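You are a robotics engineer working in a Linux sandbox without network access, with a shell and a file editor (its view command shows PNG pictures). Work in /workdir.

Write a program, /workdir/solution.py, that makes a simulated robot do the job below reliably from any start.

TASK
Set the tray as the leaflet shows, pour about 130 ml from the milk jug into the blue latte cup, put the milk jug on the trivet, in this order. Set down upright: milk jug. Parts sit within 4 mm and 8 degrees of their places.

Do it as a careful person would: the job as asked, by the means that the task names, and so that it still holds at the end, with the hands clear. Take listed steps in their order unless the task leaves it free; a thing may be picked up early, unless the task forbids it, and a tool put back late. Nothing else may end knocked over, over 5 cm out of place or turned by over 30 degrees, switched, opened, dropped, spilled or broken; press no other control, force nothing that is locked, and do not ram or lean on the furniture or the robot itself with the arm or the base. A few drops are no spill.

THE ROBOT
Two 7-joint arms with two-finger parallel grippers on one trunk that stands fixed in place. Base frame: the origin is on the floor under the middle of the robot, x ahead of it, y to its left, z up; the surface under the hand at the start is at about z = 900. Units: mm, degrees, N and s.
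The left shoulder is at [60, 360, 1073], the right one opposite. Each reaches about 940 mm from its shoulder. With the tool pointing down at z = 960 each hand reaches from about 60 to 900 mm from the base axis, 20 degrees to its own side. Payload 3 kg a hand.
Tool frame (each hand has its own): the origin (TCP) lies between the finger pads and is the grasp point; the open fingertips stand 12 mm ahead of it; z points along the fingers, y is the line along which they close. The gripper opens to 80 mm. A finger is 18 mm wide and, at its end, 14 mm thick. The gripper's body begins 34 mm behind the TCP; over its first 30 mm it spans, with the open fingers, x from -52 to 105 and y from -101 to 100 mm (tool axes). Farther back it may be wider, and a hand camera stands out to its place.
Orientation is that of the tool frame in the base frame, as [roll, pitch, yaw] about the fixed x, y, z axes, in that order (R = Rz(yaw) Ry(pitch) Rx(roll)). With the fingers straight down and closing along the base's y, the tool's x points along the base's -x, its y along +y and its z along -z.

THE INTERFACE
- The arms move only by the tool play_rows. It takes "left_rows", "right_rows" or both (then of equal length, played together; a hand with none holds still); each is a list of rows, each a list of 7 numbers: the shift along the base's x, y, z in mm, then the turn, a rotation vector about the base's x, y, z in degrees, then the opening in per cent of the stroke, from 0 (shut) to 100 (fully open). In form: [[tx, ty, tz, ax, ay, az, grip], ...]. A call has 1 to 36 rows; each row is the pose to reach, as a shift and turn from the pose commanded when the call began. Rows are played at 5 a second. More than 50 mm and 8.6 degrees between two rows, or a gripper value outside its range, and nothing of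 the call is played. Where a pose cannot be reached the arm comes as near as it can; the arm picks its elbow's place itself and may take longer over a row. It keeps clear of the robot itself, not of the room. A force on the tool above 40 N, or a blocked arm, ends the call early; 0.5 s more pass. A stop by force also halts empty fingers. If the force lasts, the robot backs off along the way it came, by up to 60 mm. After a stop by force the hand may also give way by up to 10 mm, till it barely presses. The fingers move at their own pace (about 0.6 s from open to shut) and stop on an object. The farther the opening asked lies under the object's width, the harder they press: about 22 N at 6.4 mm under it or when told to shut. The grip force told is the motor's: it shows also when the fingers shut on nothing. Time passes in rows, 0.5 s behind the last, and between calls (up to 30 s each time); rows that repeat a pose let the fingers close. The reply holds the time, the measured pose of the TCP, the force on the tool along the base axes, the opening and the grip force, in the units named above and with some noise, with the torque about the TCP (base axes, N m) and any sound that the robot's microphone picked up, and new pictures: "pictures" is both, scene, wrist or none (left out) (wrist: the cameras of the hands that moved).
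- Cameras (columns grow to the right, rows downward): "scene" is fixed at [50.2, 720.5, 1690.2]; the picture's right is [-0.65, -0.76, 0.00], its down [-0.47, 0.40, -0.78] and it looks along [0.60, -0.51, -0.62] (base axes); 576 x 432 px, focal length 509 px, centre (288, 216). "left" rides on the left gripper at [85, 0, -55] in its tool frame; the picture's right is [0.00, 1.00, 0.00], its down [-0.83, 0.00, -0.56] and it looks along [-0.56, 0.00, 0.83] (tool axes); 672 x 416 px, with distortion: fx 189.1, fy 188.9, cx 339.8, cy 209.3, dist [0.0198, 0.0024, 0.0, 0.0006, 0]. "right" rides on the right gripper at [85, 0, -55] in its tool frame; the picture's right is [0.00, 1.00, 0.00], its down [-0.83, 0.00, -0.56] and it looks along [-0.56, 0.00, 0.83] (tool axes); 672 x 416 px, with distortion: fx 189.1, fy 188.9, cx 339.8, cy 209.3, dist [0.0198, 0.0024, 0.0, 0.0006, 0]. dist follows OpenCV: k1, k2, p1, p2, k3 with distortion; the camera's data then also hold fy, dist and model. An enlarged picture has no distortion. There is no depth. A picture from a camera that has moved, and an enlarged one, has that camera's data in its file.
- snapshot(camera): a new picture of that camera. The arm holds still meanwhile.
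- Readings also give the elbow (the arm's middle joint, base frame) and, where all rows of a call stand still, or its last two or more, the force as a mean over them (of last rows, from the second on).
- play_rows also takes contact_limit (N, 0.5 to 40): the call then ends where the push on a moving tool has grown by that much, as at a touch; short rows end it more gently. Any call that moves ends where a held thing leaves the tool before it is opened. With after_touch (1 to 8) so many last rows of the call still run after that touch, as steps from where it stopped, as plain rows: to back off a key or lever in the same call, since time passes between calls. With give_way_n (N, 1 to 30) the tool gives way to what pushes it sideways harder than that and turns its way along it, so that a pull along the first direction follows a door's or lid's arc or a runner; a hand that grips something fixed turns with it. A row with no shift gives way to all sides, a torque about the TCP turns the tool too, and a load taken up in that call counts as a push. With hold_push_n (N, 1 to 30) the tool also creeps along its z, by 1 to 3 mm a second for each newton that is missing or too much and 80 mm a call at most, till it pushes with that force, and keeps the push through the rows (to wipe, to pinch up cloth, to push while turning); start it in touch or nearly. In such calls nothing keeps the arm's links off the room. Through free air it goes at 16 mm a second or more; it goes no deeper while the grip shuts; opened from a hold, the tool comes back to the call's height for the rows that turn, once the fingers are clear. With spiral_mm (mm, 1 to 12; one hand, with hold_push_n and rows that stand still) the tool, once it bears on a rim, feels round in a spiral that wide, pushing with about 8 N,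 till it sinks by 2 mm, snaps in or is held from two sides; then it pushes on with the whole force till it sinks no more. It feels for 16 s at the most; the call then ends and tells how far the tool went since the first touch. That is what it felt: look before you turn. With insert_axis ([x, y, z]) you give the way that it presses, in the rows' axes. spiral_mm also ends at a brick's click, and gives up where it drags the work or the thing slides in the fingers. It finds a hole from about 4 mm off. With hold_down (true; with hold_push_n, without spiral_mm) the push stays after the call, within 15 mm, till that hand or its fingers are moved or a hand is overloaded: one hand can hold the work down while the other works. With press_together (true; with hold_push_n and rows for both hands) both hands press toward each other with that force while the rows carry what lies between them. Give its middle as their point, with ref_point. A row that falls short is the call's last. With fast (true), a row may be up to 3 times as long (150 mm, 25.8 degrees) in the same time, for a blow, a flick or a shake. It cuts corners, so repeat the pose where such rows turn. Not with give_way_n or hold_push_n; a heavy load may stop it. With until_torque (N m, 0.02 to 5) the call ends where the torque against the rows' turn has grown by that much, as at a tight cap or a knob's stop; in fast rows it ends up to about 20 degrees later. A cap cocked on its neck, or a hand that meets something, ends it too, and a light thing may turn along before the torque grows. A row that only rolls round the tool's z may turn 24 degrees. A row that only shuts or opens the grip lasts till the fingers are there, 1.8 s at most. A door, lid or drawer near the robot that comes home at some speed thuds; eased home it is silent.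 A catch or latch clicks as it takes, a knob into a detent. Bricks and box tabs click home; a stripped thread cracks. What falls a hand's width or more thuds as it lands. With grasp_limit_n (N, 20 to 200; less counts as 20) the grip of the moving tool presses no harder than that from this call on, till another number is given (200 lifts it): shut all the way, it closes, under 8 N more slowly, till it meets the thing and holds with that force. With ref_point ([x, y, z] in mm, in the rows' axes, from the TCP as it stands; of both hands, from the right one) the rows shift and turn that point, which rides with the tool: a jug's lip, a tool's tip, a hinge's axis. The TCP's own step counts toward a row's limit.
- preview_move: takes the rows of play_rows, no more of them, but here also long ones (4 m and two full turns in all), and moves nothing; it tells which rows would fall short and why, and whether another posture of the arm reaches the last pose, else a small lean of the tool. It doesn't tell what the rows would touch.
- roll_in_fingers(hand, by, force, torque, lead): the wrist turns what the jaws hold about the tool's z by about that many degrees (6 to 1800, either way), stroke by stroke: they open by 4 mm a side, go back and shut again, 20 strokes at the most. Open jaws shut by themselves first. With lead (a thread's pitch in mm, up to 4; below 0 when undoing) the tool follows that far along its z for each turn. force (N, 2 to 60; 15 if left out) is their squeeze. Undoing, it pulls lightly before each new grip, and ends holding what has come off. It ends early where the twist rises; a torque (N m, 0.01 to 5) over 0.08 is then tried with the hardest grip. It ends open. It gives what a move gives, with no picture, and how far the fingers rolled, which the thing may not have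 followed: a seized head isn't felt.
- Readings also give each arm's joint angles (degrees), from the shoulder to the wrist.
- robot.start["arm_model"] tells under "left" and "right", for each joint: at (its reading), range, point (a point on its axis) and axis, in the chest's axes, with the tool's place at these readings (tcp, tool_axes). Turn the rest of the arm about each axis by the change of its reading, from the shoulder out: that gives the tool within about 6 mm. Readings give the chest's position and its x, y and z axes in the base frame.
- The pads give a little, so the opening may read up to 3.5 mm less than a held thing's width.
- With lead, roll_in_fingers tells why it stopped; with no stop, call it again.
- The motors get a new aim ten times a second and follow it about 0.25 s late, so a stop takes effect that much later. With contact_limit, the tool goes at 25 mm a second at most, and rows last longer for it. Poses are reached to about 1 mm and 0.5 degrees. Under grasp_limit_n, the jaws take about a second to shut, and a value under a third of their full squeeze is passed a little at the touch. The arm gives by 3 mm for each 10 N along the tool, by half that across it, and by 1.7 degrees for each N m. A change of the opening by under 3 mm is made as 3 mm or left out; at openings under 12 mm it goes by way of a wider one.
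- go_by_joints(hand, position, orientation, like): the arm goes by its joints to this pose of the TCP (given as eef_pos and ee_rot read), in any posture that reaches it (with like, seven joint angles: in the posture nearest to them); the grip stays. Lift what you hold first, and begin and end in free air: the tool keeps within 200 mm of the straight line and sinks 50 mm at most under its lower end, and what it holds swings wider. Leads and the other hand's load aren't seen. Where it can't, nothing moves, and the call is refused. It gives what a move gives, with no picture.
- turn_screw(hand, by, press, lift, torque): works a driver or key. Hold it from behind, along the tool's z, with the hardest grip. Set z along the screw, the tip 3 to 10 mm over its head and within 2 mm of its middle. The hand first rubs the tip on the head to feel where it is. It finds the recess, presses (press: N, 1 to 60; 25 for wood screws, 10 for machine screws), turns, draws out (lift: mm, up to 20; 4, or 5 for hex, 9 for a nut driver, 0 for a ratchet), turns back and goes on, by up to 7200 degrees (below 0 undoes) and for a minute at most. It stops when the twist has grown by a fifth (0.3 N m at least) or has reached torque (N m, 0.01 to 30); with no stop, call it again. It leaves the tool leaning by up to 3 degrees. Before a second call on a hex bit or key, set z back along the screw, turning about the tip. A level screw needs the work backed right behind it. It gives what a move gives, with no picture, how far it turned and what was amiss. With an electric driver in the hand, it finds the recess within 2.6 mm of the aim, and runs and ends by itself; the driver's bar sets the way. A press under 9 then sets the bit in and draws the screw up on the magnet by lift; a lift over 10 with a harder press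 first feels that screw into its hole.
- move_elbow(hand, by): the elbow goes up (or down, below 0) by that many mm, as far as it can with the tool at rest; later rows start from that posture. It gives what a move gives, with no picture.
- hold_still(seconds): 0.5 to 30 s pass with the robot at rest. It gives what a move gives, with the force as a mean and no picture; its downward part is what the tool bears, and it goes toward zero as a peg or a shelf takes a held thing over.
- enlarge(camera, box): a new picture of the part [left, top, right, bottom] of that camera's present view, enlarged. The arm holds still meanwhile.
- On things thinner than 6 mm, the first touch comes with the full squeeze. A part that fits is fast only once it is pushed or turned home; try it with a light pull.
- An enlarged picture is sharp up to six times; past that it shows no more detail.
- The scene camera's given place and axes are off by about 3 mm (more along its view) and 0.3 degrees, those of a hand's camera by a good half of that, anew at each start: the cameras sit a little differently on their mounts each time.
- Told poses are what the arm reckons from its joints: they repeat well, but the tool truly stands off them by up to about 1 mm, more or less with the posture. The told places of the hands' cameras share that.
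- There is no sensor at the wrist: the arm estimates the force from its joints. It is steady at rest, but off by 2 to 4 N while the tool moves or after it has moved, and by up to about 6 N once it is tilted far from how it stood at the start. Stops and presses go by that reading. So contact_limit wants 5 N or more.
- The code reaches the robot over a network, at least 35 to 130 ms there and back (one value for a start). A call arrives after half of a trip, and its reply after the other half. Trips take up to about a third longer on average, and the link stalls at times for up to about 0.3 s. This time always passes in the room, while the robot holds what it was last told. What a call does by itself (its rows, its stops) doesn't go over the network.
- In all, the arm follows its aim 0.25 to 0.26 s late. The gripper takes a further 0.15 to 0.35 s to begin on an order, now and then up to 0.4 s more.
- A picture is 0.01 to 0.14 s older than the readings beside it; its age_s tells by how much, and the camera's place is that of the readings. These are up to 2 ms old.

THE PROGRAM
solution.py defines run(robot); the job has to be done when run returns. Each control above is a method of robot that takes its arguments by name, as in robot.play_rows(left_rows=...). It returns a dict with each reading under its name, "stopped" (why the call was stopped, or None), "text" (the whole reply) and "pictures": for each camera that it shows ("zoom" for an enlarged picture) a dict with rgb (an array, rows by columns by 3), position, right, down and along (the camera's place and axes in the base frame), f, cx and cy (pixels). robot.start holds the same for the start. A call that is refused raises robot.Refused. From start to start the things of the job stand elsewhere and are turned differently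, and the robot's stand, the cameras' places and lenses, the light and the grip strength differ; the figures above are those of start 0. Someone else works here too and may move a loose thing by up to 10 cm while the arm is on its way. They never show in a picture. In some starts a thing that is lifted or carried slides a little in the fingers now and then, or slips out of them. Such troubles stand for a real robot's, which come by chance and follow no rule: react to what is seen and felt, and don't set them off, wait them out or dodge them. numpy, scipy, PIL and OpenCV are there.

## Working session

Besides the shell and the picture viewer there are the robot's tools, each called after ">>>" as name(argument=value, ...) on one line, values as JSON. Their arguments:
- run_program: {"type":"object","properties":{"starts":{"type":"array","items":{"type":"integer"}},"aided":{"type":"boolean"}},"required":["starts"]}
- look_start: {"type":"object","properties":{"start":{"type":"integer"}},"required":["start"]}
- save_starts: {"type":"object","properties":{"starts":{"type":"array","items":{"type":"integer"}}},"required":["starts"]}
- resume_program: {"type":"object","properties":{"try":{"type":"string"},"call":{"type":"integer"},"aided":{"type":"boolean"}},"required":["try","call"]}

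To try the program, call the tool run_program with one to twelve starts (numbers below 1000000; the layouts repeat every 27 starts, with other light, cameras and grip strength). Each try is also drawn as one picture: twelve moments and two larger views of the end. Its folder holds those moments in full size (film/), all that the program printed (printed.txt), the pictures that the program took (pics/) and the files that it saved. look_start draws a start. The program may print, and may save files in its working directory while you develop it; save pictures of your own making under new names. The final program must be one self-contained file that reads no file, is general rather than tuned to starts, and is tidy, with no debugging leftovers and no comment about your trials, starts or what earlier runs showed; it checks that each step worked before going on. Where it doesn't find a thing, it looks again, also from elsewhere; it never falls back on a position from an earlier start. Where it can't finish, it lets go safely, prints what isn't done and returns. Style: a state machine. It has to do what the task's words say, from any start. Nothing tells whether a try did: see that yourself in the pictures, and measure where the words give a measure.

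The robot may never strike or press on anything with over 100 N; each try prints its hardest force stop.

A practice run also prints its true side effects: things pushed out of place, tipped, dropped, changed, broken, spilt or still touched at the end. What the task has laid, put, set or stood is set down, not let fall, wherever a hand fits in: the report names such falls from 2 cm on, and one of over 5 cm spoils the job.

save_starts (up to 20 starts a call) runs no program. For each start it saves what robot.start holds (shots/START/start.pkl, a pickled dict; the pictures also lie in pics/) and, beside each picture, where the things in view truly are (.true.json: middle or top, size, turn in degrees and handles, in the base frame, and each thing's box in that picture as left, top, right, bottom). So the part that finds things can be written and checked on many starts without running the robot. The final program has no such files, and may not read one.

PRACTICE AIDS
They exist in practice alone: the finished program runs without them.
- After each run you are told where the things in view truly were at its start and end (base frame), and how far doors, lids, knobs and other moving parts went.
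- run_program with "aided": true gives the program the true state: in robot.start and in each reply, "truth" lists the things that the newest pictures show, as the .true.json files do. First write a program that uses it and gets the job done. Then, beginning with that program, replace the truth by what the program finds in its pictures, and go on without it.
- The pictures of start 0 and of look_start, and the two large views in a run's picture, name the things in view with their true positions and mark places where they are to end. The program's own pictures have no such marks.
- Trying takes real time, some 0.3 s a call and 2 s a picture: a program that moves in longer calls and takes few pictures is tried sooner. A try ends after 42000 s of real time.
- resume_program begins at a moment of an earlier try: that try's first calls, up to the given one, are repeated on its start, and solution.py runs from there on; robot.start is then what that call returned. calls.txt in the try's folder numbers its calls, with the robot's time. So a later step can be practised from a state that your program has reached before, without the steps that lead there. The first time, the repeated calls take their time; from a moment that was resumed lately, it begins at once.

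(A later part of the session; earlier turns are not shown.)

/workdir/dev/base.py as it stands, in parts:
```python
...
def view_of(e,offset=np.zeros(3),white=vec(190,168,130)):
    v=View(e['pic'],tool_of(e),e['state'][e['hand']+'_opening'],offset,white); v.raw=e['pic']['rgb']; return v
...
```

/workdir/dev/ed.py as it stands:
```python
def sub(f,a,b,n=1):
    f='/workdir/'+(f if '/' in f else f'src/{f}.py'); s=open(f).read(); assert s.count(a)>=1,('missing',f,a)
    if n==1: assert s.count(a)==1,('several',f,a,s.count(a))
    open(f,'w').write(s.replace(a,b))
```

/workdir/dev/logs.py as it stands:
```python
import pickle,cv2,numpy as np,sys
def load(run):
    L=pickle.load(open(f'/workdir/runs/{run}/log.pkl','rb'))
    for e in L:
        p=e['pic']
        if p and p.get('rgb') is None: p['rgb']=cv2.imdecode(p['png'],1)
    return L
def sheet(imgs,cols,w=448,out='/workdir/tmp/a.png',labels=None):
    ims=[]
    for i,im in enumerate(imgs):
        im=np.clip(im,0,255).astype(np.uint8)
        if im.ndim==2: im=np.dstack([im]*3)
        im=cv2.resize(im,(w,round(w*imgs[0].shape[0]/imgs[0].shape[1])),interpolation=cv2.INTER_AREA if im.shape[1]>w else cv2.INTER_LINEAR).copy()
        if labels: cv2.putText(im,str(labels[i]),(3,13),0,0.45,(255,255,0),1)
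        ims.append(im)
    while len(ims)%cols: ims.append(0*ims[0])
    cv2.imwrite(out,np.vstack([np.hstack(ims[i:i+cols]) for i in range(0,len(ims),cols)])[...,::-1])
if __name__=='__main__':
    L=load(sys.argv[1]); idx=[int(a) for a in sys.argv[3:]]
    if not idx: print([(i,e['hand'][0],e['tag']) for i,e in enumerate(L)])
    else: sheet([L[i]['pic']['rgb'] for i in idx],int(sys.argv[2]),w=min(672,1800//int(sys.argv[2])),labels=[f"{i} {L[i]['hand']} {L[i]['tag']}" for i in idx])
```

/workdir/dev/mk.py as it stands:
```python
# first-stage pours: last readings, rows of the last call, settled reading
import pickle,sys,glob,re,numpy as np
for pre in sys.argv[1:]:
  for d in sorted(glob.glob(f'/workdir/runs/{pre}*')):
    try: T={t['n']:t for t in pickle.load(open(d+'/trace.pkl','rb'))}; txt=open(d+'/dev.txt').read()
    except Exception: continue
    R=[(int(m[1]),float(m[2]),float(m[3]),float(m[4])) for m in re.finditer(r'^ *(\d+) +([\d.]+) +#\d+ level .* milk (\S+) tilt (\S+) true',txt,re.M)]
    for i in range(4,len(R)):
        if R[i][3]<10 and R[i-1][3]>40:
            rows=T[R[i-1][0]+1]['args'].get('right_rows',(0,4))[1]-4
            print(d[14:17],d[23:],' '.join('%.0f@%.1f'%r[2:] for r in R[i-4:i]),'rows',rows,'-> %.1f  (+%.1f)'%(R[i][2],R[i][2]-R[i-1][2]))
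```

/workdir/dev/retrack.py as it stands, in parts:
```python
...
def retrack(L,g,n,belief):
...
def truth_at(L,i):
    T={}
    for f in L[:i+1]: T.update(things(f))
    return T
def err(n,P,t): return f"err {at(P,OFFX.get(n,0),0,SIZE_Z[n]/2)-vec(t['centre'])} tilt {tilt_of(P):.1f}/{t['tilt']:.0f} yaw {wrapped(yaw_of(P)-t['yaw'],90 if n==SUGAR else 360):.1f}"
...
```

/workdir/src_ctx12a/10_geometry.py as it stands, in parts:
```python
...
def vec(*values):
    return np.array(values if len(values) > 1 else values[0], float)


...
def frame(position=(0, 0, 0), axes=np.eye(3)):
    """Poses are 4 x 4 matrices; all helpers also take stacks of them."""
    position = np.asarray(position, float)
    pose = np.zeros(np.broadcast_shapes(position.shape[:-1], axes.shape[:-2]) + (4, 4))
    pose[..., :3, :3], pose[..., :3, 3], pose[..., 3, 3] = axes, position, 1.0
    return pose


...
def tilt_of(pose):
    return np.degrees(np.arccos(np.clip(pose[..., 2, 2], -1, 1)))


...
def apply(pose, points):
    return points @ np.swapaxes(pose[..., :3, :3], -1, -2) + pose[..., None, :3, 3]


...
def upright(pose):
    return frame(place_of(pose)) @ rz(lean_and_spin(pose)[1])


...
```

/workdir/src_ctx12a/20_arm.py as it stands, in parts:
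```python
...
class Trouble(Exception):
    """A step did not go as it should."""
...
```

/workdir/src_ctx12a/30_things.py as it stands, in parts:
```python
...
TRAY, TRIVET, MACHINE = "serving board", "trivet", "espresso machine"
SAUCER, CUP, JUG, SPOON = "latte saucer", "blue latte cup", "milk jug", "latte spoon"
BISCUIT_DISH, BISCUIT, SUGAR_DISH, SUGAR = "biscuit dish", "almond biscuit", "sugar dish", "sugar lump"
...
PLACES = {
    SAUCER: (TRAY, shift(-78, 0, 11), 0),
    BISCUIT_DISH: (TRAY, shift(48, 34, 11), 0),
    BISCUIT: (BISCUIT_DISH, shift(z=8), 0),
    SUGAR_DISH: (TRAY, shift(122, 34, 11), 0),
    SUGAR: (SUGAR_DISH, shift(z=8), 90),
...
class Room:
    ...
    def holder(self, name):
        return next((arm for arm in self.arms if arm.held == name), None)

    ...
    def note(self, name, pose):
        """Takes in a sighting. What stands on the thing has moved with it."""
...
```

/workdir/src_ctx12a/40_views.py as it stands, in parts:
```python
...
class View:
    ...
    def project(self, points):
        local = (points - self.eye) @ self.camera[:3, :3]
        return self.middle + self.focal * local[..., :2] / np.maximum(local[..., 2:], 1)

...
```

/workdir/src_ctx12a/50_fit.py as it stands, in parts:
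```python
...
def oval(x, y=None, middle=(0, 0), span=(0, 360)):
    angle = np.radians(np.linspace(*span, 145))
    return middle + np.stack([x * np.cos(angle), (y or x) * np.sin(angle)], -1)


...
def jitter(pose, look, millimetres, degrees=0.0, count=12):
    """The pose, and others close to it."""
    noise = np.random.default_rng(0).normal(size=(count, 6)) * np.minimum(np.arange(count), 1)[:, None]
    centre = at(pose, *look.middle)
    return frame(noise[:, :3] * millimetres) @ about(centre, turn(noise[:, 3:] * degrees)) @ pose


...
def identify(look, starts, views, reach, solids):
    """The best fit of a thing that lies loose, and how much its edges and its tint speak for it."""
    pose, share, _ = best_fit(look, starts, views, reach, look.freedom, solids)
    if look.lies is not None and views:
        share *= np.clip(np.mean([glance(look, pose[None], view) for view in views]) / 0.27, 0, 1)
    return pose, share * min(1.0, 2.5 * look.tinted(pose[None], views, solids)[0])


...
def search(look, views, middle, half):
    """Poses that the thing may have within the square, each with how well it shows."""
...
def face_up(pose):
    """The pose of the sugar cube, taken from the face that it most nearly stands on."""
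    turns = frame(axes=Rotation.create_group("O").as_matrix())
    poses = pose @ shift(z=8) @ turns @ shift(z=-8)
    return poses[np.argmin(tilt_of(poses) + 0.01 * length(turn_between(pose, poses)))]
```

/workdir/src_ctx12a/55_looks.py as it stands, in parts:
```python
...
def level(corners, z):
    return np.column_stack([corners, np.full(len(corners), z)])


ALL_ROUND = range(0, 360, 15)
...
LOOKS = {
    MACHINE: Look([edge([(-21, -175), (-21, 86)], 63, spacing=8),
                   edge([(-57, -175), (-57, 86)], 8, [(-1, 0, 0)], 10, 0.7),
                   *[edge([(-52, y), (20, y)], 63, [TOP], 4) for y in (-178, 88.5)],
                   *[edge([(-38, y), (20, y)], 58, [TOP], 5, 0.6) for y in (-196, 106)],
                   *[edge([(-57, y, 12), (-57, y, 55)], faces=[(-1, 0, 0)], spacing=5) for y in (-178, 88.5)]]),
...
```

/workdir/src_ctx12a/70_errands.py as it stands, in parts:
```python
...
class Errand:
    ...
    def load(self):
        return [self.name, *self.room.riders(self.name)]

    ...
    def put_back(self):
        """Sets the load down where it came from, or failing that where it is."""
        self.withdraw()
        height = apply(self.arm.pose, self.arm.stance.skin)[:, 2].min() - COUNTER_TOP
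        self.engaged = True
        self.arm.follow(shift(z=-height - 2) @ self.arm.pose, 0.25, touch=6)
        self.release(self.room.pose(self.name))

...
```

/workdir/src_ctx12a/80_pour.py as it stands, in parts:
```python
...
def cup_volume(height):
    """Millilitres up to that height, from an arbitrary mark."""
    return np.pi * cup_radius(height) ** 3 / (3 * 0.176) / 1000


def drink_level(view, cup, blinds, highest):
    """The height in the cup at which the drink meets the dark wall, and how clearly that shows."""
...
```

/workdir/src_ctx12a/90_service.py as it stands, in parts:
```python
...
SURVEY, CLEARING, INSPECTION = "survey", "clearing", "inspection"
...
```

```bash
cd /workdir/dev && python3 - <<'P'
from ed import sub
sub('90_service','SURVEY, CLEARING, INSPECTION = "survey", "clearing", "inspection"','SURVEY, INSPECTION = "survey", "inspection"')
sub('90_service','dict.fromkeys([SURVEY, CLEARING, INSPECTION, TRIVET, *PLACES], 0)','dict.fromkeys([SURVEY, INSPECTION, TRIVET, *PLACES], 0)')
sub('90_service','''        """The first step that is neither done nor given up.

        The trivet is seen to at once and again before it is needed; the tray is inspected before the pour and after.
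        """
        self.errand = None
        steps = [SURVEY, CLEARING, *[name for name in PLACES if name != JUG], TRIVET, JUG]''','''        """The first step that is neither done nor given up. The tray is inspected before the pour and at the end."""
        self.errand = None
        steps = [SURVEY, *[name for name in PLACES if name != JUG], TRIVET, JUG]''')
sub('90_service','''            return {SURVEY: self.survey, INSPECTION: self.inspect}.get(self.step, self.look_for_crumbs)''','''            return {SURVEY: self.survey, TRIVET: self.look_for_crumbs, INSPECTION: self.inspect}[self.step]''')
sub('90_service','''            self.done.add(self.step)
            return self.choose_step
        self.errand = TrivetSliding''','''            self.done.add(TRIVET)
            return self.choose_step
        self.errand = TrivetSliding''')
sub('90_service','self.lost.append(self.errand.name)\n                raise Trouble(f"there is no way to take the {self.errand.name}")','self.lost.append(self.step)\n                raise Trouble(f"there is no way to take the {self.step}")')
sub('90_service','''raise Trouble(f"the {self.errand.name} doesn't sit right")''','''raise Trouble(f"the {self.step} doesn't sit right")''')
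sub('90_service','if self.step in (CLEARING, TRIVET) else','if self.step == TRIVET else')
sub('90_service','''                errand.put_back()
                self.lost.append(errand.name)
''','''                self.lost.append(errand.name)
                errand.put_back()
''')
sub('90_service','''        if self.stuck:
            self.stuck = False''','''        self.lost = [name for name in self.lost if not self.room.holder(name)]
        if self.stuck:
            self.stuck = False''')
sub('70_errands','leeway = (3.0, 3.5, 5.0, 5.0)','leeway = (2.8, 3.5, 4.5, 5.0)')
P
cd /workdir; sed -n '/approach jug/,$p' runs/035_start46/dev.txt | grep -v -E " level |track (green|blue|spoon|biscuit|lump|cup|tray|saucer)" | sed 's/  */ /g' | cut -c1-130 | tail -75 | head -60
```

```text
780 1132.0 recover trivet
780 1132.0 search trivet
780 1132.0 approach jug right o 15.9 q [-23 -60 10 151 38 83 -20]
784 1151.6 #438 track jug r True 0.58/0.24/0.58/0.24 moved 2.2 err [-1.2 0.1 0.7] tilt 1.3/2 yaw 0.1 
786 1154.6 #439 track jug r True 0.64/0.34/0.65/0.34 moved 0.9 err [-1.2 0.8 0.7] tilt 1.4/2 yaw 0.5 
789 1157.2 #440 track jug r True 0.60/0.30/0.62/0.32 moved 0.8 err [-1.7 0.6 0.9] tilt 1.6/2 yaw 0.9 
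791 1159.2 #441 track jug r True 0.61/0.30/0.61/0.30 moved 0.4 err [-1.7 0.8 0.8] tilt 1.8/2 yaw 1.1 
791 1159.2 take jug right o 15.9 q [-24 39 15 96 73 92 46]
795 1166.2 TRUTH MOVED trivet [757.0, -223.0, 906.0] [754.0, -223.0, 907.0] yaw 136.0 137.0 tilt 180
796 1166.2 #442 track jug r True 0.60/0.26/0.60/0.26 moved 3.3 err [-0.9 0.5 1. ] tilt 2.7/3 yaw 0.3 held o=2.9
796 1166.2 carry jug right o 2.9 q [-22 36 16 98 74 90 49]
797 1168.7 set_down jug right o 2.9 q [-22 42 16 89 66 99 48]
798 1168.7 #443 track trivet r None moved 0.0 err [ 6.7 0.6 -4. ] tilt 0.4/180 
800 1173.9 #444 track trivet l True 0.50/0.13/0.53/0.14 moved 4.7 err [ 1.9 0.3 -3.8] tilt 1.7/180 
801 1173.9 #445 track jug l True 0.62/0.33/0.62/0.33 moved 0.9 err [0.8 0.6 0.7] tilt 0.3/1 yaw -0.7 held o=2.9
804 1179.2 stopped: stopped in row 2 (right hand): the force on the tool changed by as much as was asked; the commanded pose now l
805 1180.7 TRUTH MOVED trivet [756.0, -222.0, 906.0] [748.0, -219.0, 907.0] yaw 137.0 135.0 tilt 178
806 1181.7 TRUTH MOVED trivet [748.0, -219.0, 907.0] [753.0, -216.0, 906.0] yaw 135.0 136.0 tilt 178
807 1183.2 TRUTH MOVED trivet [753.0, -216.0, 906.0] [744.0, -220.0, 906.0] yaw 136.0 135.0 tilt 179
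807 1183.2 check jug right o 15.7 q [-24 47 14 83 62 103 47]
808 1183.2 #446 track trivet l True 0.23/-0.03/0.54/0.14 moved 11.9 err [ 1.2 0.1 -2.2] tilt 4.3/179 
809 1183.2 TRUTH MOVED trivet [743.0, -221.0, 906.0] [749.0, -219.0, 907.0] yaw 136.0 133.0 tilt 179
809 1183.2 #447 track jug l True 0.59/0.31/0.63/0.35 moved 4.7 err [-5.5 -1.3 -2.3] tilt 0.4/1 yaw -1.3 
809 1183.2 placed jug True [5. 0.9 0. 0.4] TRUE [-4. -0.7 0. ] yaw 0.0 tilt 1
809 1183.2 inspect inspection
810 1188.1 TRUTH MOVED jug [737.0, -217.0, 966.0] [727.0, -216.0, 964.0] yaw -170.0 -179.0 tilt 1
810 1188.1 TRUTH MOVED trivet [749.0, -219.0, 907.0] [739.0, -223.0, 906.0] yaw 133.0 126.0 tilt 179
811 1192.8 TRUTH MOVED trivet [739.0, -223.0, 906.0] [735.0, -224.0, 906.0] yaw 126.0 114.0 tilt 179
813 1192.8 TRUTH MOVED jug [727.0, -215.0, 965.0] [729.0, -217.0, 964.0] yaw 169.0 169.0 tilt 0
814 1192.8 TRUTH MOVED jug [729.0, -217.0, 964.0] [733.0, -209.0, 966.0] yaw 169.0 160.0 tilt 1
814 1192.8 TRUTH MOVED trivet [737.0, -226.0, 905.0] [739.0, -221.0, 907.0] yaw 114.0 105.0 tilt 179
816 1192.8 TRUTH MOVED jug [732.0, -209.0, 966.0] [724.0, -211.0, 964.0] yaw 160.0 159.0 tilt 1
816 1192.8 TRUTH MOVED trivet [739.0, -222.0, 907.0] [728.0, -223.0, 905.0] yaw 106.0 105.0 tilt 179
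818 1192.8 TRUTH MOVED jug [723.0, -212.0, 966.0] [728.0, -215.0, 966.0] yaw 159.0 156.0 tilt 1
818 1192.8 TRUTH MOVED trivet [728.0, -224.0, 907.0] [731.0, -228.0, 907.0] yaw 105.0 102.0 tilt 179
819 1192.8 TRUTH MOVED jug [728.0, -215.0, 966.0] [726.0, -211.0, 964.0] yaw 156.0 156.0 tilt 0
819 1192.8 TRUTH MOVED trivet [731.0, -228.0, 907.0] [729.0, -226.0, 905.0] yaw 102.0 102.0 tilt 180
820 1192.8 TRUTH MOVED trivet [729.0, -226.0, 905.0] [731.0, -228.0, 906.0] yaw 102.0 103.0 tilt 178
822 1192.8 TRUTH MOVED jug [726.0, -212.0, 964.0] [730.0, -212.0, 964.0] yaw 157.0 153.0 tilt 1
822 1192.8 TRUTH MOVED trivet [731.0, -229.0, 905.0] [734.0, -231.0, 905.0] yaw 103.0 99.0 tilt 179
824 1192.8 TRUTH MOVED jug [731.0, -214.0, 965.0] [734.0, -218.0, 965.0] yaw 152.0 152.0 tilt 1
824 1192.8 TRUTH MOVED trivet [735.0, -230.0, 906.0] [737.0, -235.0, 906.0] yaw 98.0 99.0 tilt 179
826 1192.8 TRUTH MOVED jug [734.0, -217.0, 964.0] [733.0, -219.0, 966.0] yaw 153.0 153.0 tilt 0
828 1210.2 TRUTH MOVED jug [735.0, -218.0, 966.0] [732.0, -209.0, 964.0] yaw 153.0 152.0 tilt 1
828 1210.2 TRUTH MOVED trivet [737.0, -236.0, 907.0] [739.0, -227.0, 906.0] yaw 99.0 97.0 tilt 179
829 1213.2 TRUTH MOVED jug [732.0, -209.0, 964.0] [723.0, -221.0, 964.0] yaw 152.0 151.0 tilt 1
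829 1213.2 TRUTH MOVED trivet [739.0, -227.0, 906.0] [730.0, -239.0, 905.0] yaw 97.0 97.0 tilt 179
830 1213.2 TRUTH MOVED jug [723.0, -221.0, 964.0] [724.0, -225.0, 965.0] yaw 151.0 150.0 tilt 0
830 1213.2 TRUTH MOVED trivet [730.0, -239.0, 905.0] [729.0, -243.0, 906.0] yaw 97.0 96.0 tilt 180
831 1213.2 TRUTH MOVED jug [724.0, -225.0, 965.0] [721.0, -223.0, 964.0] yaw 150.0 148.0 tilt 1
831 1213.2 #465 track trivet lr False 0.21/-0.04/0.22/-0.03 moved 0.0 err [17.2 22.1 -1.2] tilt 4.3/179 
832 1213.2 TRUTH MOVED jug [721.0, -223.0, 964.0] [734.0, -212.0, 964.0] yaw 148.0 127.0 tilt 2
832 1213.2 TRUTH MOVED trivet [727.0, -243.0, 905.0] [732.0, -233.0, 906.0] yaw 94.0 75.0 tilt 178
833 1213.2 TRUTH MOVED jug [734.0, -212.0, 964.0] [736.0, -214.0, 964.0] yaw 127.0 128.0 tilt 1
833 1213.2 #467 track jug lr True 0.26/-0.02/0.56/0.28 moved 3.6 err [-0.1 4. -0.8] tilt 1.6/1 yaw 0.3 
833 1213.2 placed saucer True [0.7 0.2 0. 0.3] TRUE [-1.1 0.1 -0.5] yaw 0.0 tilt 0
833 1213.2 placed green True [1.3 0.4 0. 0.6] TRUE [ 0.8 -0.5 0. ] yaw 0.0 tilt 0
833 1213.2 placed biscuit True [0.3 0.1 0. 0.3] TRUE [-1. 0.1 0.5] yaw 0.0 tilt 0
833 1213.2 placed blue True [0.9 0.2 0. 1.2] TRUE [-0.1 -0.3 -0.5] yaw 0.0 tilt 0
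833 1213.2 placed lump True [0.4 0.8 1.6 0.9] TRUE [0. 0. 0.5] yaw 1.0 tilt 90
```

```bash
cd /workdir/dev && python3 - <<'P'
from ed import sub
sub('55_looks','tint=((-3, -0.8), (-0.7, 0.3), (0.3, 1.5)), spins=ALL_ROUND),','tint=((-3, -0.8), (-0.7, 0.3), (0.3, 1.5)), spins=ALL_ROUND, lean=12),')
sub('60_scout','''        loose = bool(look.lean or holder)
''','''        loose = bool(holder or look.lean and (name != CUP or tilt_of(belief) > 2))
''')
sub('60_scout','''            self.room.note(name, face_up(best) if name == SUGAR else best)''','''            self.room.note(name, face_up(best) if name == SUGAR else look.stood(best, 3 if name == CUP else 0))''')
sub('50_fit','''    def seen_from(self, poses, eye):''','''    def stood(self, pose, slant):
        """The pose, stood upright if it has no more than that slant."""
        return upright(pose @ frame(self.middle)) @ frame(-self.middle) if tilt_of(pose) < slant else pose

    def seen_from(self, poses, eye):''')
sub('70_errands','''        """The thing's pose, stood upright where its slant is no more than the pictures' noise."""
        pose, middle = self.room.pose(self.name), LOOKS[self.name].middle
        return upright(pose @ frame(middle)) @ frame(-middle) if tilt_of(pose) < 8 else pose
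''','''        """The thing's pose, without a slant that may be no more than the pictures' noise."""
        return LOOKS[self.name].stood(self.room.pose(self.name), 3 if self.name == CUP else 8)
''')
P
cat > /workdir/tmp/cs.py <<'P'
import sys,time; sys.path.insert(0,'/workdir/dev')
from retrack import *
np.set_printoptions(precision=1)
look=LOOKS[CUP]
for run in sys.argv[1:]:
    L=load(run)
    idx=[i for i,e in enumerate(L) if e['tag']=='spot cup' and L[i-1]['tag']!='spot cup']
    for i in idx:
        j=i-1
        while L[j]['call']==L[j+1]['call']-1 and not L[j]['tag'].startswith(('spot','track')): j-=1
        views=[view_of(e) for e in L[j+1:i]]; cl=[view_of(e) for e in L[i:i+2]]; t=truth_at(L,i+1)[CUP]; t0=time.time()
        F=sorted(search(look,views,vec(t['centre'])*(1,1,0)+(20,30,900),150),key=lambda f:-f[1])
        pose=F[0][0]; starts=jitter(pose,look,np.minimum(look.freedom[:3],1.5),np.minimum(look.freedom[3:],6),20)
        P,m=identify(look,starts,cl,2.0,())
        print(run[-2:],i,len(views),['%.2f'%f[1] for f in F[:3]],'%.2f'%m,err(CUP,P,t),'cpu %.0f'%(time.time()-t0),flush=True)
P
cd /workdir; export OMP_NUM_THREADS=1 OPENBLAS_NUM_THREADS=1; (python3 tmp/cs.py 035_start{53,50,51,44} 033_start{38,39,41} > tmp/o1 2>&1 & python3 tmp/cs.py 035_start{36,40,45} 033_start{42,47,48,49} > tmp/o2 2>&1; wait); cat tmp/o1 tmp/o2 | cut -c1-200
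```

```text
53 14 2 ['0.66', '0.03'] 0.67 err [-0.3  0.5  0.8] tilt 0.2/0 yaw -0.1 cpu 6
53 134 2 ['0.68', '0.04'] 0.63 err [-0.6 -0.2  1.4] tilt 5.1/5 yaw -0.2 cpu 6
53 138 2 ['0.38', '0.38', '0.03'] 0.29 err [  8.7 -56.1 -23.9] tilt 15.0/5 yaw 171.0 cpu 10
53 142 2 ['0.65', '0.04'] 0.64 err [-0.1 -0.   0.2] tilt 5.0/5 yaw -0.7 cpu 7
50 10 2 ['0.69', '0.07', '0.05'] 0.69 err [-0.3  1.1  1.3] tilt 0.2/0 yaw -0.0 cpu 7
51 16 2 ['0.65', '0.34', '0.15'] 0.70 err [-0.7 -0.4  1. ] tilt 0.1/0 yaw -0.5 cpu 10
44 10 2 ['0.68', '0.08', '0.02'] 0.71 err [ 0.3  0.8 -0.3] tilt 0.1/0 yaw 0.0 cpu 7
38 10 2 ['0.68', '0.08'] 0.69 err [ 0.2  0.2 -0. ] tilt 0.1/0 yaw -0.1 cpu 7
39 10 2 ['0.70'] 0.70 err [-1.1  2.4  1.5] tilt 0.5/0 yaw 0.4 cpu 4
41 10 2 ['0.69', '0.07'] 0.70 err [-1.3  2.4  1.1] tilt 0.3/0 yaw -0.2 cpu 5
36 10 2 ['0.68'] 0.70 err [-1.8  2.7 -0.3] tilt 0.3/0 yaw 0.2 cpu 4
40 12 2 ['0.68', '0.05'] 0.70 err [-0.7  2.7  0.3] tilt 0.5/0 yaw 0.2 cpu 7
45 10 2 ['0.67'] 0.70 err [ 1.5 -0.3  0.2] tilt 0.1/0 yaw -0.3 cpu 4
42 12 2 ['0.68'] 0.70 err [0.2 1.5 1.1] tilt 0.3/0 yaw -0.2 cpu 4
47 18 2 ['0.67'] 0.68 err [-0.4 -0.   1. ] tilt 0.2/0 yaw -0.2 cpu 4
48 10 2 ['0.70'] 0.70 err [-0.6 -0.4  0.6] tilt 0.2/0 yaw -0.7 cpu 4
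49 10 2 ['0.69'] 0.69 err [-0.4  0.5  2. ] tilt 0.2/0 yaw -0.2 cpu 4
```

```bash
cd /workdir/dev && python3 - <<'P'
from ed import sub
sub('60_scout','''face_up(best) if name == SUGAR else look.stood(best, 3 if name == CUP else 0))''','''face_up(best) if name == SUGAR else best)''')
sub('50_fit','''    def stood(self, pose, slant):
        """The pose, stood upright if it has no more than that slant."""
        return upright(pose @ frame(self.middle)) @ frame(-self.middle) if tilt_of(pose) < slant else pose

''','')
sub('70_errands','''        """The thing's pose, without a slant that may be no more than the pictures' noise."""
        return LOOKS[self.name].stood(self.room.pose(self.name), 3 if self.name == CUP else 8)
''','''        """The thing's pose, stood upright where its slant is no more than the pictures' noise."""
        pose, middle = self.room.pose(self.name), LOOKS[self.name].middle
        return upright(pose @ frame(middle)) @ frame(-middle) if tilt_of(pose) < 8 else pose
''')
P
cd /workdir; python3 dev/mk.py 035 2>&1 | cut -c1-200 | head -30; grep -E " level |SETBACK" runs/035_start45/dev.txt | sed 's/  */ /g' | cut -c1-100 | tail -32
```

```text
035 36 82@58.6 91@59.2 106@60.9 118@61.9 rows 3 -> 131.2  (+12.8)
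035 40 80@57.1 94@57.8 104@58.9 118@60.2 rows 3 -> 120.7  (+3.2)
035 40 118@55.5 125@57.6 126@58.8 130@60.6 rows 1 -> 127.8  (+-1.8)
035 44 82@60.7 95@61.9 103@62.9 113@64.2 rows 5 -> 130.4  (+17.3)
035 45 74@55.4 88@56.4 101@57.5 114@58.4 rows 4 -> 119.1  (+4.9)
035 45 122@53.9 122@55.4 129@57.4 130@59.3 rows 0 -> 122.0  (+-8.3)
035 45 122@0.2 126@0.9 126@49.2 126@50.9 rows 8 -> 125.9  (+0.0)
035 46 86@60.5 95@61.4 110@63.0 120@64.1 rows 2 -> 130.9  (+10.5)
035 50 76@58.8 92@60.4 104@61.4 113@62.2 rows 5 -> 133.2  (+19.9)
035 51 90@63.0 99@64.2 112@65.3 118@66.3 rows 3 -> 131.2  (+13.2)
035 53 84@61.7 97@62.9 113@63.6 119@65.0 rows 2 -> 131.5  (+12.2)
320 477.8 #157 level 21.77 clear 0.435 milk -0.1 tilt 35.6 true tilt 37 o 3.1
322 478.8 #158 level 21.73 clear 0.429 milk -0.3 tilt 37.5 true tilt 38 o 3.1
324 479.9 #159 level 21.77 clear 0.385 milk -0.1 tilt 39.7 true tilt 41 o 3.1
326 480.9 #160 level 21.68 clear 0.421 milk -0.5 tilt 41.1 true tilt 42 o 2.7
328 481.9 #161 level 20.87 clear 0.136 milk -4.3 tilt 43.1 true tilt 44 o 2.7
330 483.0 #162 level 22.32 clear 0.316 milk 2.5 tilt 44.8 true tilt 46 o 2.7
332 484.0 #163 level 22.25 clear 0.300 milk 2.2 tilt 46.6 true tilt 47 o 2.7
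334 485.2 #164 level 24.08 clear 0.367 milk 11.1 tilt 48.2 true tilt 49 o 2.7
336 486.2 #165 level 25.65 clear 0.313 milk 18.7 tilt 49.9 true tilt 51 o 2.7
338 487.3 #166 level 28.06 clear 0.287 milk 30.8 tilt 51.6 true tilt 52 o 2.7
340 488.3 #167 level 30.66 clear 0.309 milk 44.0 tilt 53.1 true tilt 54 o 2.7
342 489.4 #168 level 33.99 clear 0.287 milk 61.4 tilt 54.3 true tilt 55 o 2.7
344 490.5 #169 level 36.41 clear 0.239 milk 74.4 tilt 55.4 true tilt 56 o 2.7
346 491.5 #170 level 38.91 clear 0.305 milk 88.0 tilt 56.4 true tilt 57 o 2.7
348 492.6 #171 level 41.27 clear 0.368 milk 101.2 tilt 57.5 true tilt 58 o 2.7
350 493.6 #172 level 43.55 clear 0.388 milk 114.2 tilt 58.4 true tilt 59 o 2.7
353 499.4 #173 level 44.41 clear 0.371 milk 119.1 tilt 0.1 true tilt 1 o 2.7
353 499.4 SETBACK only 119 ml are in the cup 
356 502.9 #175 level 44.21 clear 0.456 milk 118.0 tilt 0.8 true tilt 1 o 2.7
360 510.7 #177 level 44.27 clear 0.444 milk 118.4 tilt 48.1 true tilt 48 o 2.7
362 512.4 #178 level 44.25 clear 0.440 milk 118.2 tilt 50.3 true tilt 50 o 2.7
364 513.5 #179 level 44.27 clear 0.445 milk 118.3 tilt 52.3 true tilt 52 o 2.7
366 514.5 #180 level 44.93 clear 0.438 milk 122.1 tilt 53.9 true tilt 54 o 2.7
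368 515.6 #181 level 44.86 clear 0.436 milk 121.8 tilt 55.4 true tilt 55 o 2.7
370 516.8 #182 level 46.06 clear 0.583 milk 128.7 tilt 57.4 true tilt 57 o 2.7
372 517.9 #183 level 46.33 clear 0.481 milk 130.3 tilt 59.3 true tilt 59 o 2.7
375 523.1 #184 level 44.90 clear 0.423 milk 122.0 tilt 0.2 true tilt 0 o 2.7
375 523.1 SETBACK only 122 ml are in the cup 
378 527.4 #186 level 45.56 clear 0.272 milk 125.9 tilt 0.9 true tilt 0 o 2.7
382 535.5 #188 level 45.51 clear 0.250 milk 125.5 tilt 49.2 true tilt 50 o 2.7
384 537.3 #189 level 45.57 clear 0.243 milk 125.9 tilt 50.9 true tilt 52 o 2.7
387 543.5 #190 level 45.58 clear 0.314 milk 125.9 tilt 0.6 true tilt 0 o 2.7
```

```bash
cd /workdir; export OMP_NUM_THREADS=1; cat > tmp/pv.py <<'P'
import sys; sys.path.insert(0,'/workdir/dev')
from b2 import *
L=load(sys.argv[1]); ims=[]
for i in map(int,sys.argv[2:]):
    e=L[i]; v=view_of(e); C=e['beliefs'][CUP]
    u=v.project(apply(C,level(oval(52),60))); lo,hi=u.min(0),u.max(0); c=(lo+hi)/2; size=500; k=size/(hi-lo).max()
    M=np.array([[k,0,size/2-k*c[0]],[0,k,size/2-k*c[1]]]); im=cv2.warpAffine((255*(v.raw/255)**.75).astype(np.uint8),M,(size,size),flags=cv2.INTER_CUBIC)
    cv2.putText(im,str(i),(5,20),0,.7,(255,0,0),2); ims.append(im)
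rows=[np.concatenate(ims[i:i+3],1) for i in range(0,len(ims),3)]
cv2.imwrite('/workdir/tmp/a.png',np.concatenate(rows)[...,::-1])
P
python3 tmp/pv.py 035_start45 172 173 180 183 184 190
```

```text
(no output)
```

View /workdir/tmp/a.png

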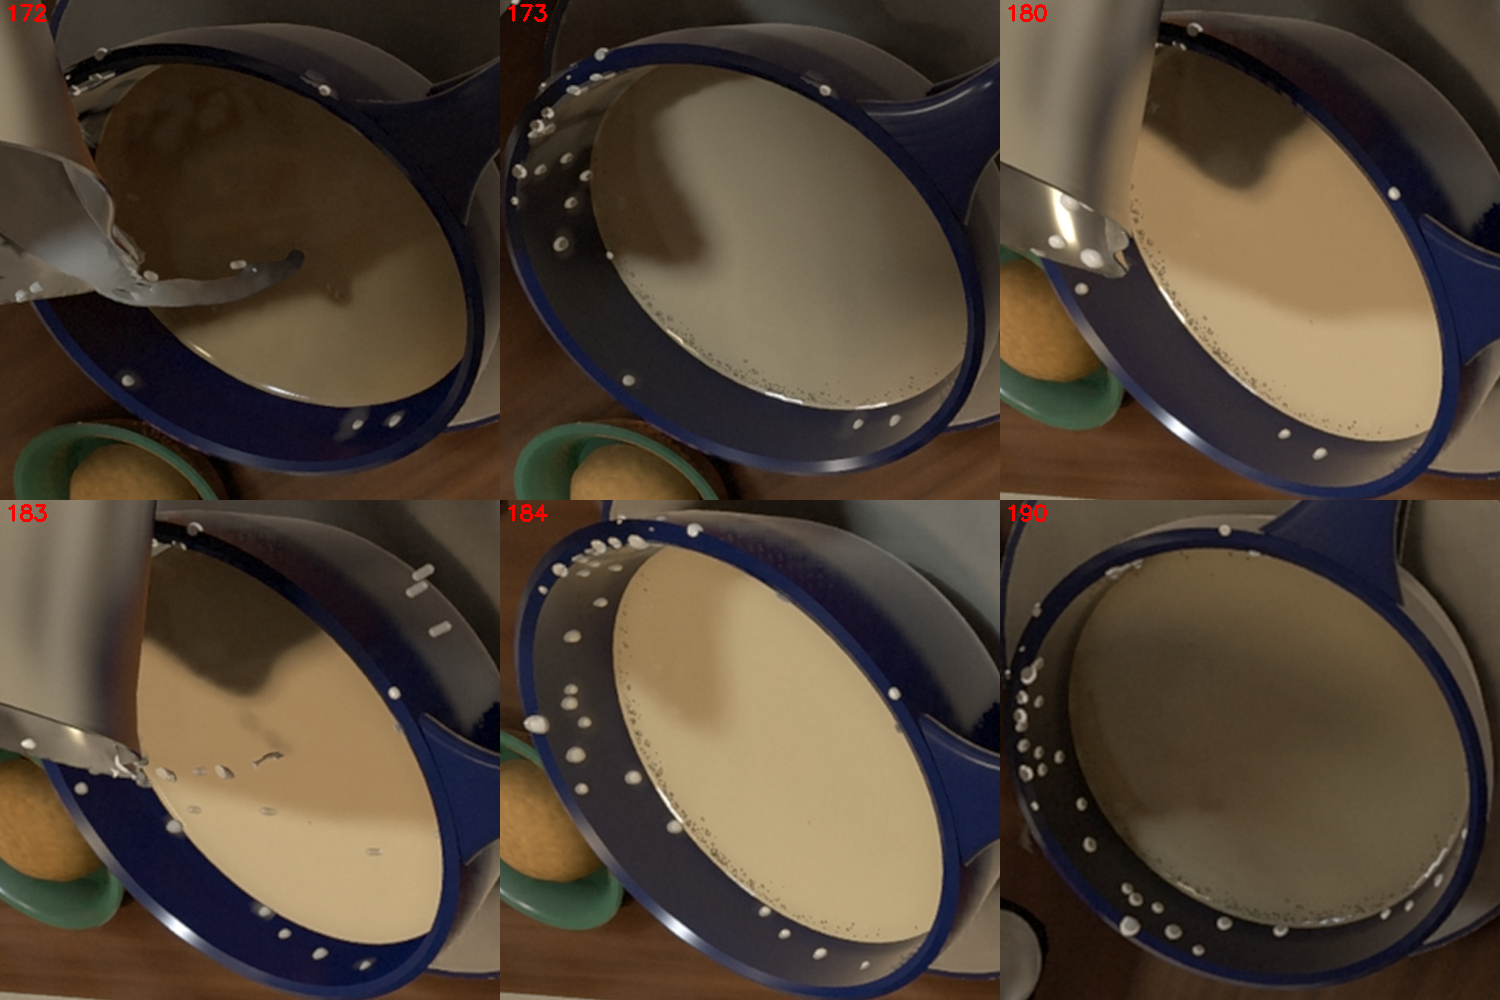

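```bash
cd /workdir; export OMP_NUM_THREADS=1 OPENBLAS_NUM_THREADS=1; cat > dev/ml.py <<'P'
# ml.py RUN.. : drink level in the inspection pictures before and after the pour
import sys,re; sys.path.insert(0,'/workdir/dev')
from retrack import *
for run in sys.argv[1:]:
    L=load(run); txt=open(f'/workdir/runs/{run}/dev.txt').read(); out=[]
    for m in re.finditer(r'inspect inspection\n(?:.*\n)*?.*#(\d+) track cup lr',txt):
        g=[int(m[1])-1,int(m[1])]; hs=[]
        for i in g:
            r,P,S=retrack(L,[i],CUP,L[i]['beliefs'][CUP]); hs.append(drink_level(view_of(L[i]),P,(),62)[0])
        out.append(vec(hs))
    lv=re.findall(r' level ([\d.]+) clear [\d.]+ milk ([-\d.]+) tilt ([\d.]+)',txt)
    rest=[f'{a}({b})' for a,b,c in lv if float(c)<5]
    print(run[-10:],'before',out[0],'after',out[-1],'ml',(cup_volume(out[-1])-cup_volume(out[0])).round(),'pour:',*rest,flush=True)
P
(python3 dev/ml.py 035_start{53,50,51,44,46} 033_start{38,39,41} > tmp/o1 2>&1 & python3 dev/ml.py 035_start{36,40,45} 033_start{40,42,47,48,49} > tmp/o2 2>&1; wait); cat tmp/o1 tmp/o2 | cut -c1-200; cat dev/y2.py
```

```text
35_start53 before [21.51 21.61] after [46.98 46.25] ml [135. 131.] pour: 21.75(0.0) 46.51(131.5)
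35_start50 before [21.66 21.96] after [47.2 46.5] ml [136. 131.] pour: 21.87(0.0) 46.88(133.2)
35_start51 before [21.84 21.74] after [47.02 46.16] ml [134. 130.] pour: 21.85(0.0) 46.53(131.2)
35_start44 before [21.9  21.84] after [46.89 46.04] ml [133. 128.] pour: 22.04(0.0) 46.55(130.4)
35_start46 before [21.81 21.71] after [46.99 45.92] ml [134. 128.] pour: 21.68(0.0) 46.35(130.9)
33_start38 before [21.89 21.71] after [47.69 46.72] ml [138. 133.] pour: 21.80(0.0) 47.70(138.4)
33_start39 before [21.57 21.78] after [46.5  45.66] ml [132. 126.] pour: 21.74(0.0) 45.11(123.4) 44.85(121.9) 45.79(127.4)
33_start41 before [21.61 21.73] after [47.04 46.24] ml [135. 130.] pour: 21.92(0.0) 44.77(120.6) 44.53(119.2) 46.51(130.8)
35_start36 before [22.   21.82] after [47.11 45.95] ml [134. 128.] pour: 21.73(0.0) 46.44(131.2)
35_start40 before [21.74 21.77] after [46.77 45.79] ml [133. 127.] pour: 21.88(0.0) 44.75(120.7) 44.46(118.9) 45.98(127.8)
35_start45 before [21.89 21.87] after [45.68 44.9 ] ml [126. 122.] pour: 21.78(0.0) 44.41(119.1) 44.21(118.0) 44.90(122.0) 45.56(125.9) 45.58(125.9)
33_start40 before [21.63 21.85] after [47.09 46.06] ml [136. 128.] pour: 21.84(0.0) 44.97(122.1) 44.70(120.5) 46.25(129.6)
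33_start42 before [21.84 21.79] after [47.02 46.01] ml [134. 128.] pour: 21.76(0.0) 46.49(131.4)
33_start47 before [22.02 21.71] after [46.86 45.67] ml [132. 127.] pour: 22.14(0.0) 46.35(128.8)
33_start48 before [21.9 21.6] after [47.12 46.05] ml [134. 130.] pour: 22.11(0.0) 44.98(120.9) 44.70(119.3) 46.51(129.8)
33_start49 before [21.84 21.64] after [47.36 46.54] ml [136. 132.] pour: 21.85(0.0) 46.91(133.5)
# weighs the jug before and after the pour
def weigh(p):
    P=p.arm.pose; out=[]
    for d in (15,-8,15,-8):
        p.arm.follow(shift(z=d)@P,0.3); p.arm.follow(P,0.3); r=p.arm.link.call('hold_still',seconds=2); out.append((r['right_contact_force'],r['right_moment']))
    say('WEIGH',*[str(o) for o in out],'mean',np.mean([o[0] for o in out],0).round(2).tolist(),np.mean([o[1] for o in out],0).round(3).tolist())
_pour=Pourer.pour
def pour(p):
    weigh(p); _pour(p); weigh(p)
Pourer.pour=pour
```

```bash
cd /workdir && ls && ls src dev && cat dev/build.sh && wc -l src/*.py
```

```text
__pycache__
dev
pics
runs
shots
solution.py
src
src_ctx10a
src_ctx11a
src_ctx11b
src_ctx12a
src_ctx3
src_ctx6
src_ctx8a
src_ctx9a
start0
tmp
dev:
b2.py
base.py
build.sh
dry.py
e1.py
e2.py
e3.py
e4.py
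e5.py
e6.py
ed.py
fake.py
geo.py
gr.py
kin.py
lib0.py
logs.py
mk.py
mk.sh
ml.py
ov.py
pf.py
plan_test.py
pt.sh
retrack.py
sa.py
sheet.py
sl.py
sm.sh
tiles.py
tj.py
tr.py
vol.py
x0.py
x1.py
x10.py
x10h.py
x11.py
x12.py
x2.py
x3.py
x9.py
x9h.py
y0.py
y1.py
y2.py
y3.py
y4.py
y5.py

src:
00_head.py
10_geometry.py
20_arm.py
30_things.py
40_views.py
50_fit.py
55_looks.py
60_scout.py
70_errands.py
80_pour.py
90_service.py
#!/bin/bash
# build.sh [extra files] -> solution.py
cd /workdir; python3 - "$@" <<'P'
import sys,glob
fs=sorted(glob.glob('src/*.py'))+['dev/'+a for a in sys.argv[1:]]
open('solution.py','w').write('\n\n\n'.join(open(f).read().strip('\n') for f in fs)+'\n')
P
python3 -m py_compile solution.py
    10 src/00_head.py
   207 src/10_geometry.py
   304 src/20_arm.py
   152 src/30_things.py
   128 src/40_views.py
   278 src/50_fit.py
    69 src/55_looks.py
   189 src/60_scout.py
   564 src/70_errands.py
   134 src/80_pour.py
   198 src/90_service.py
  2233 total
```

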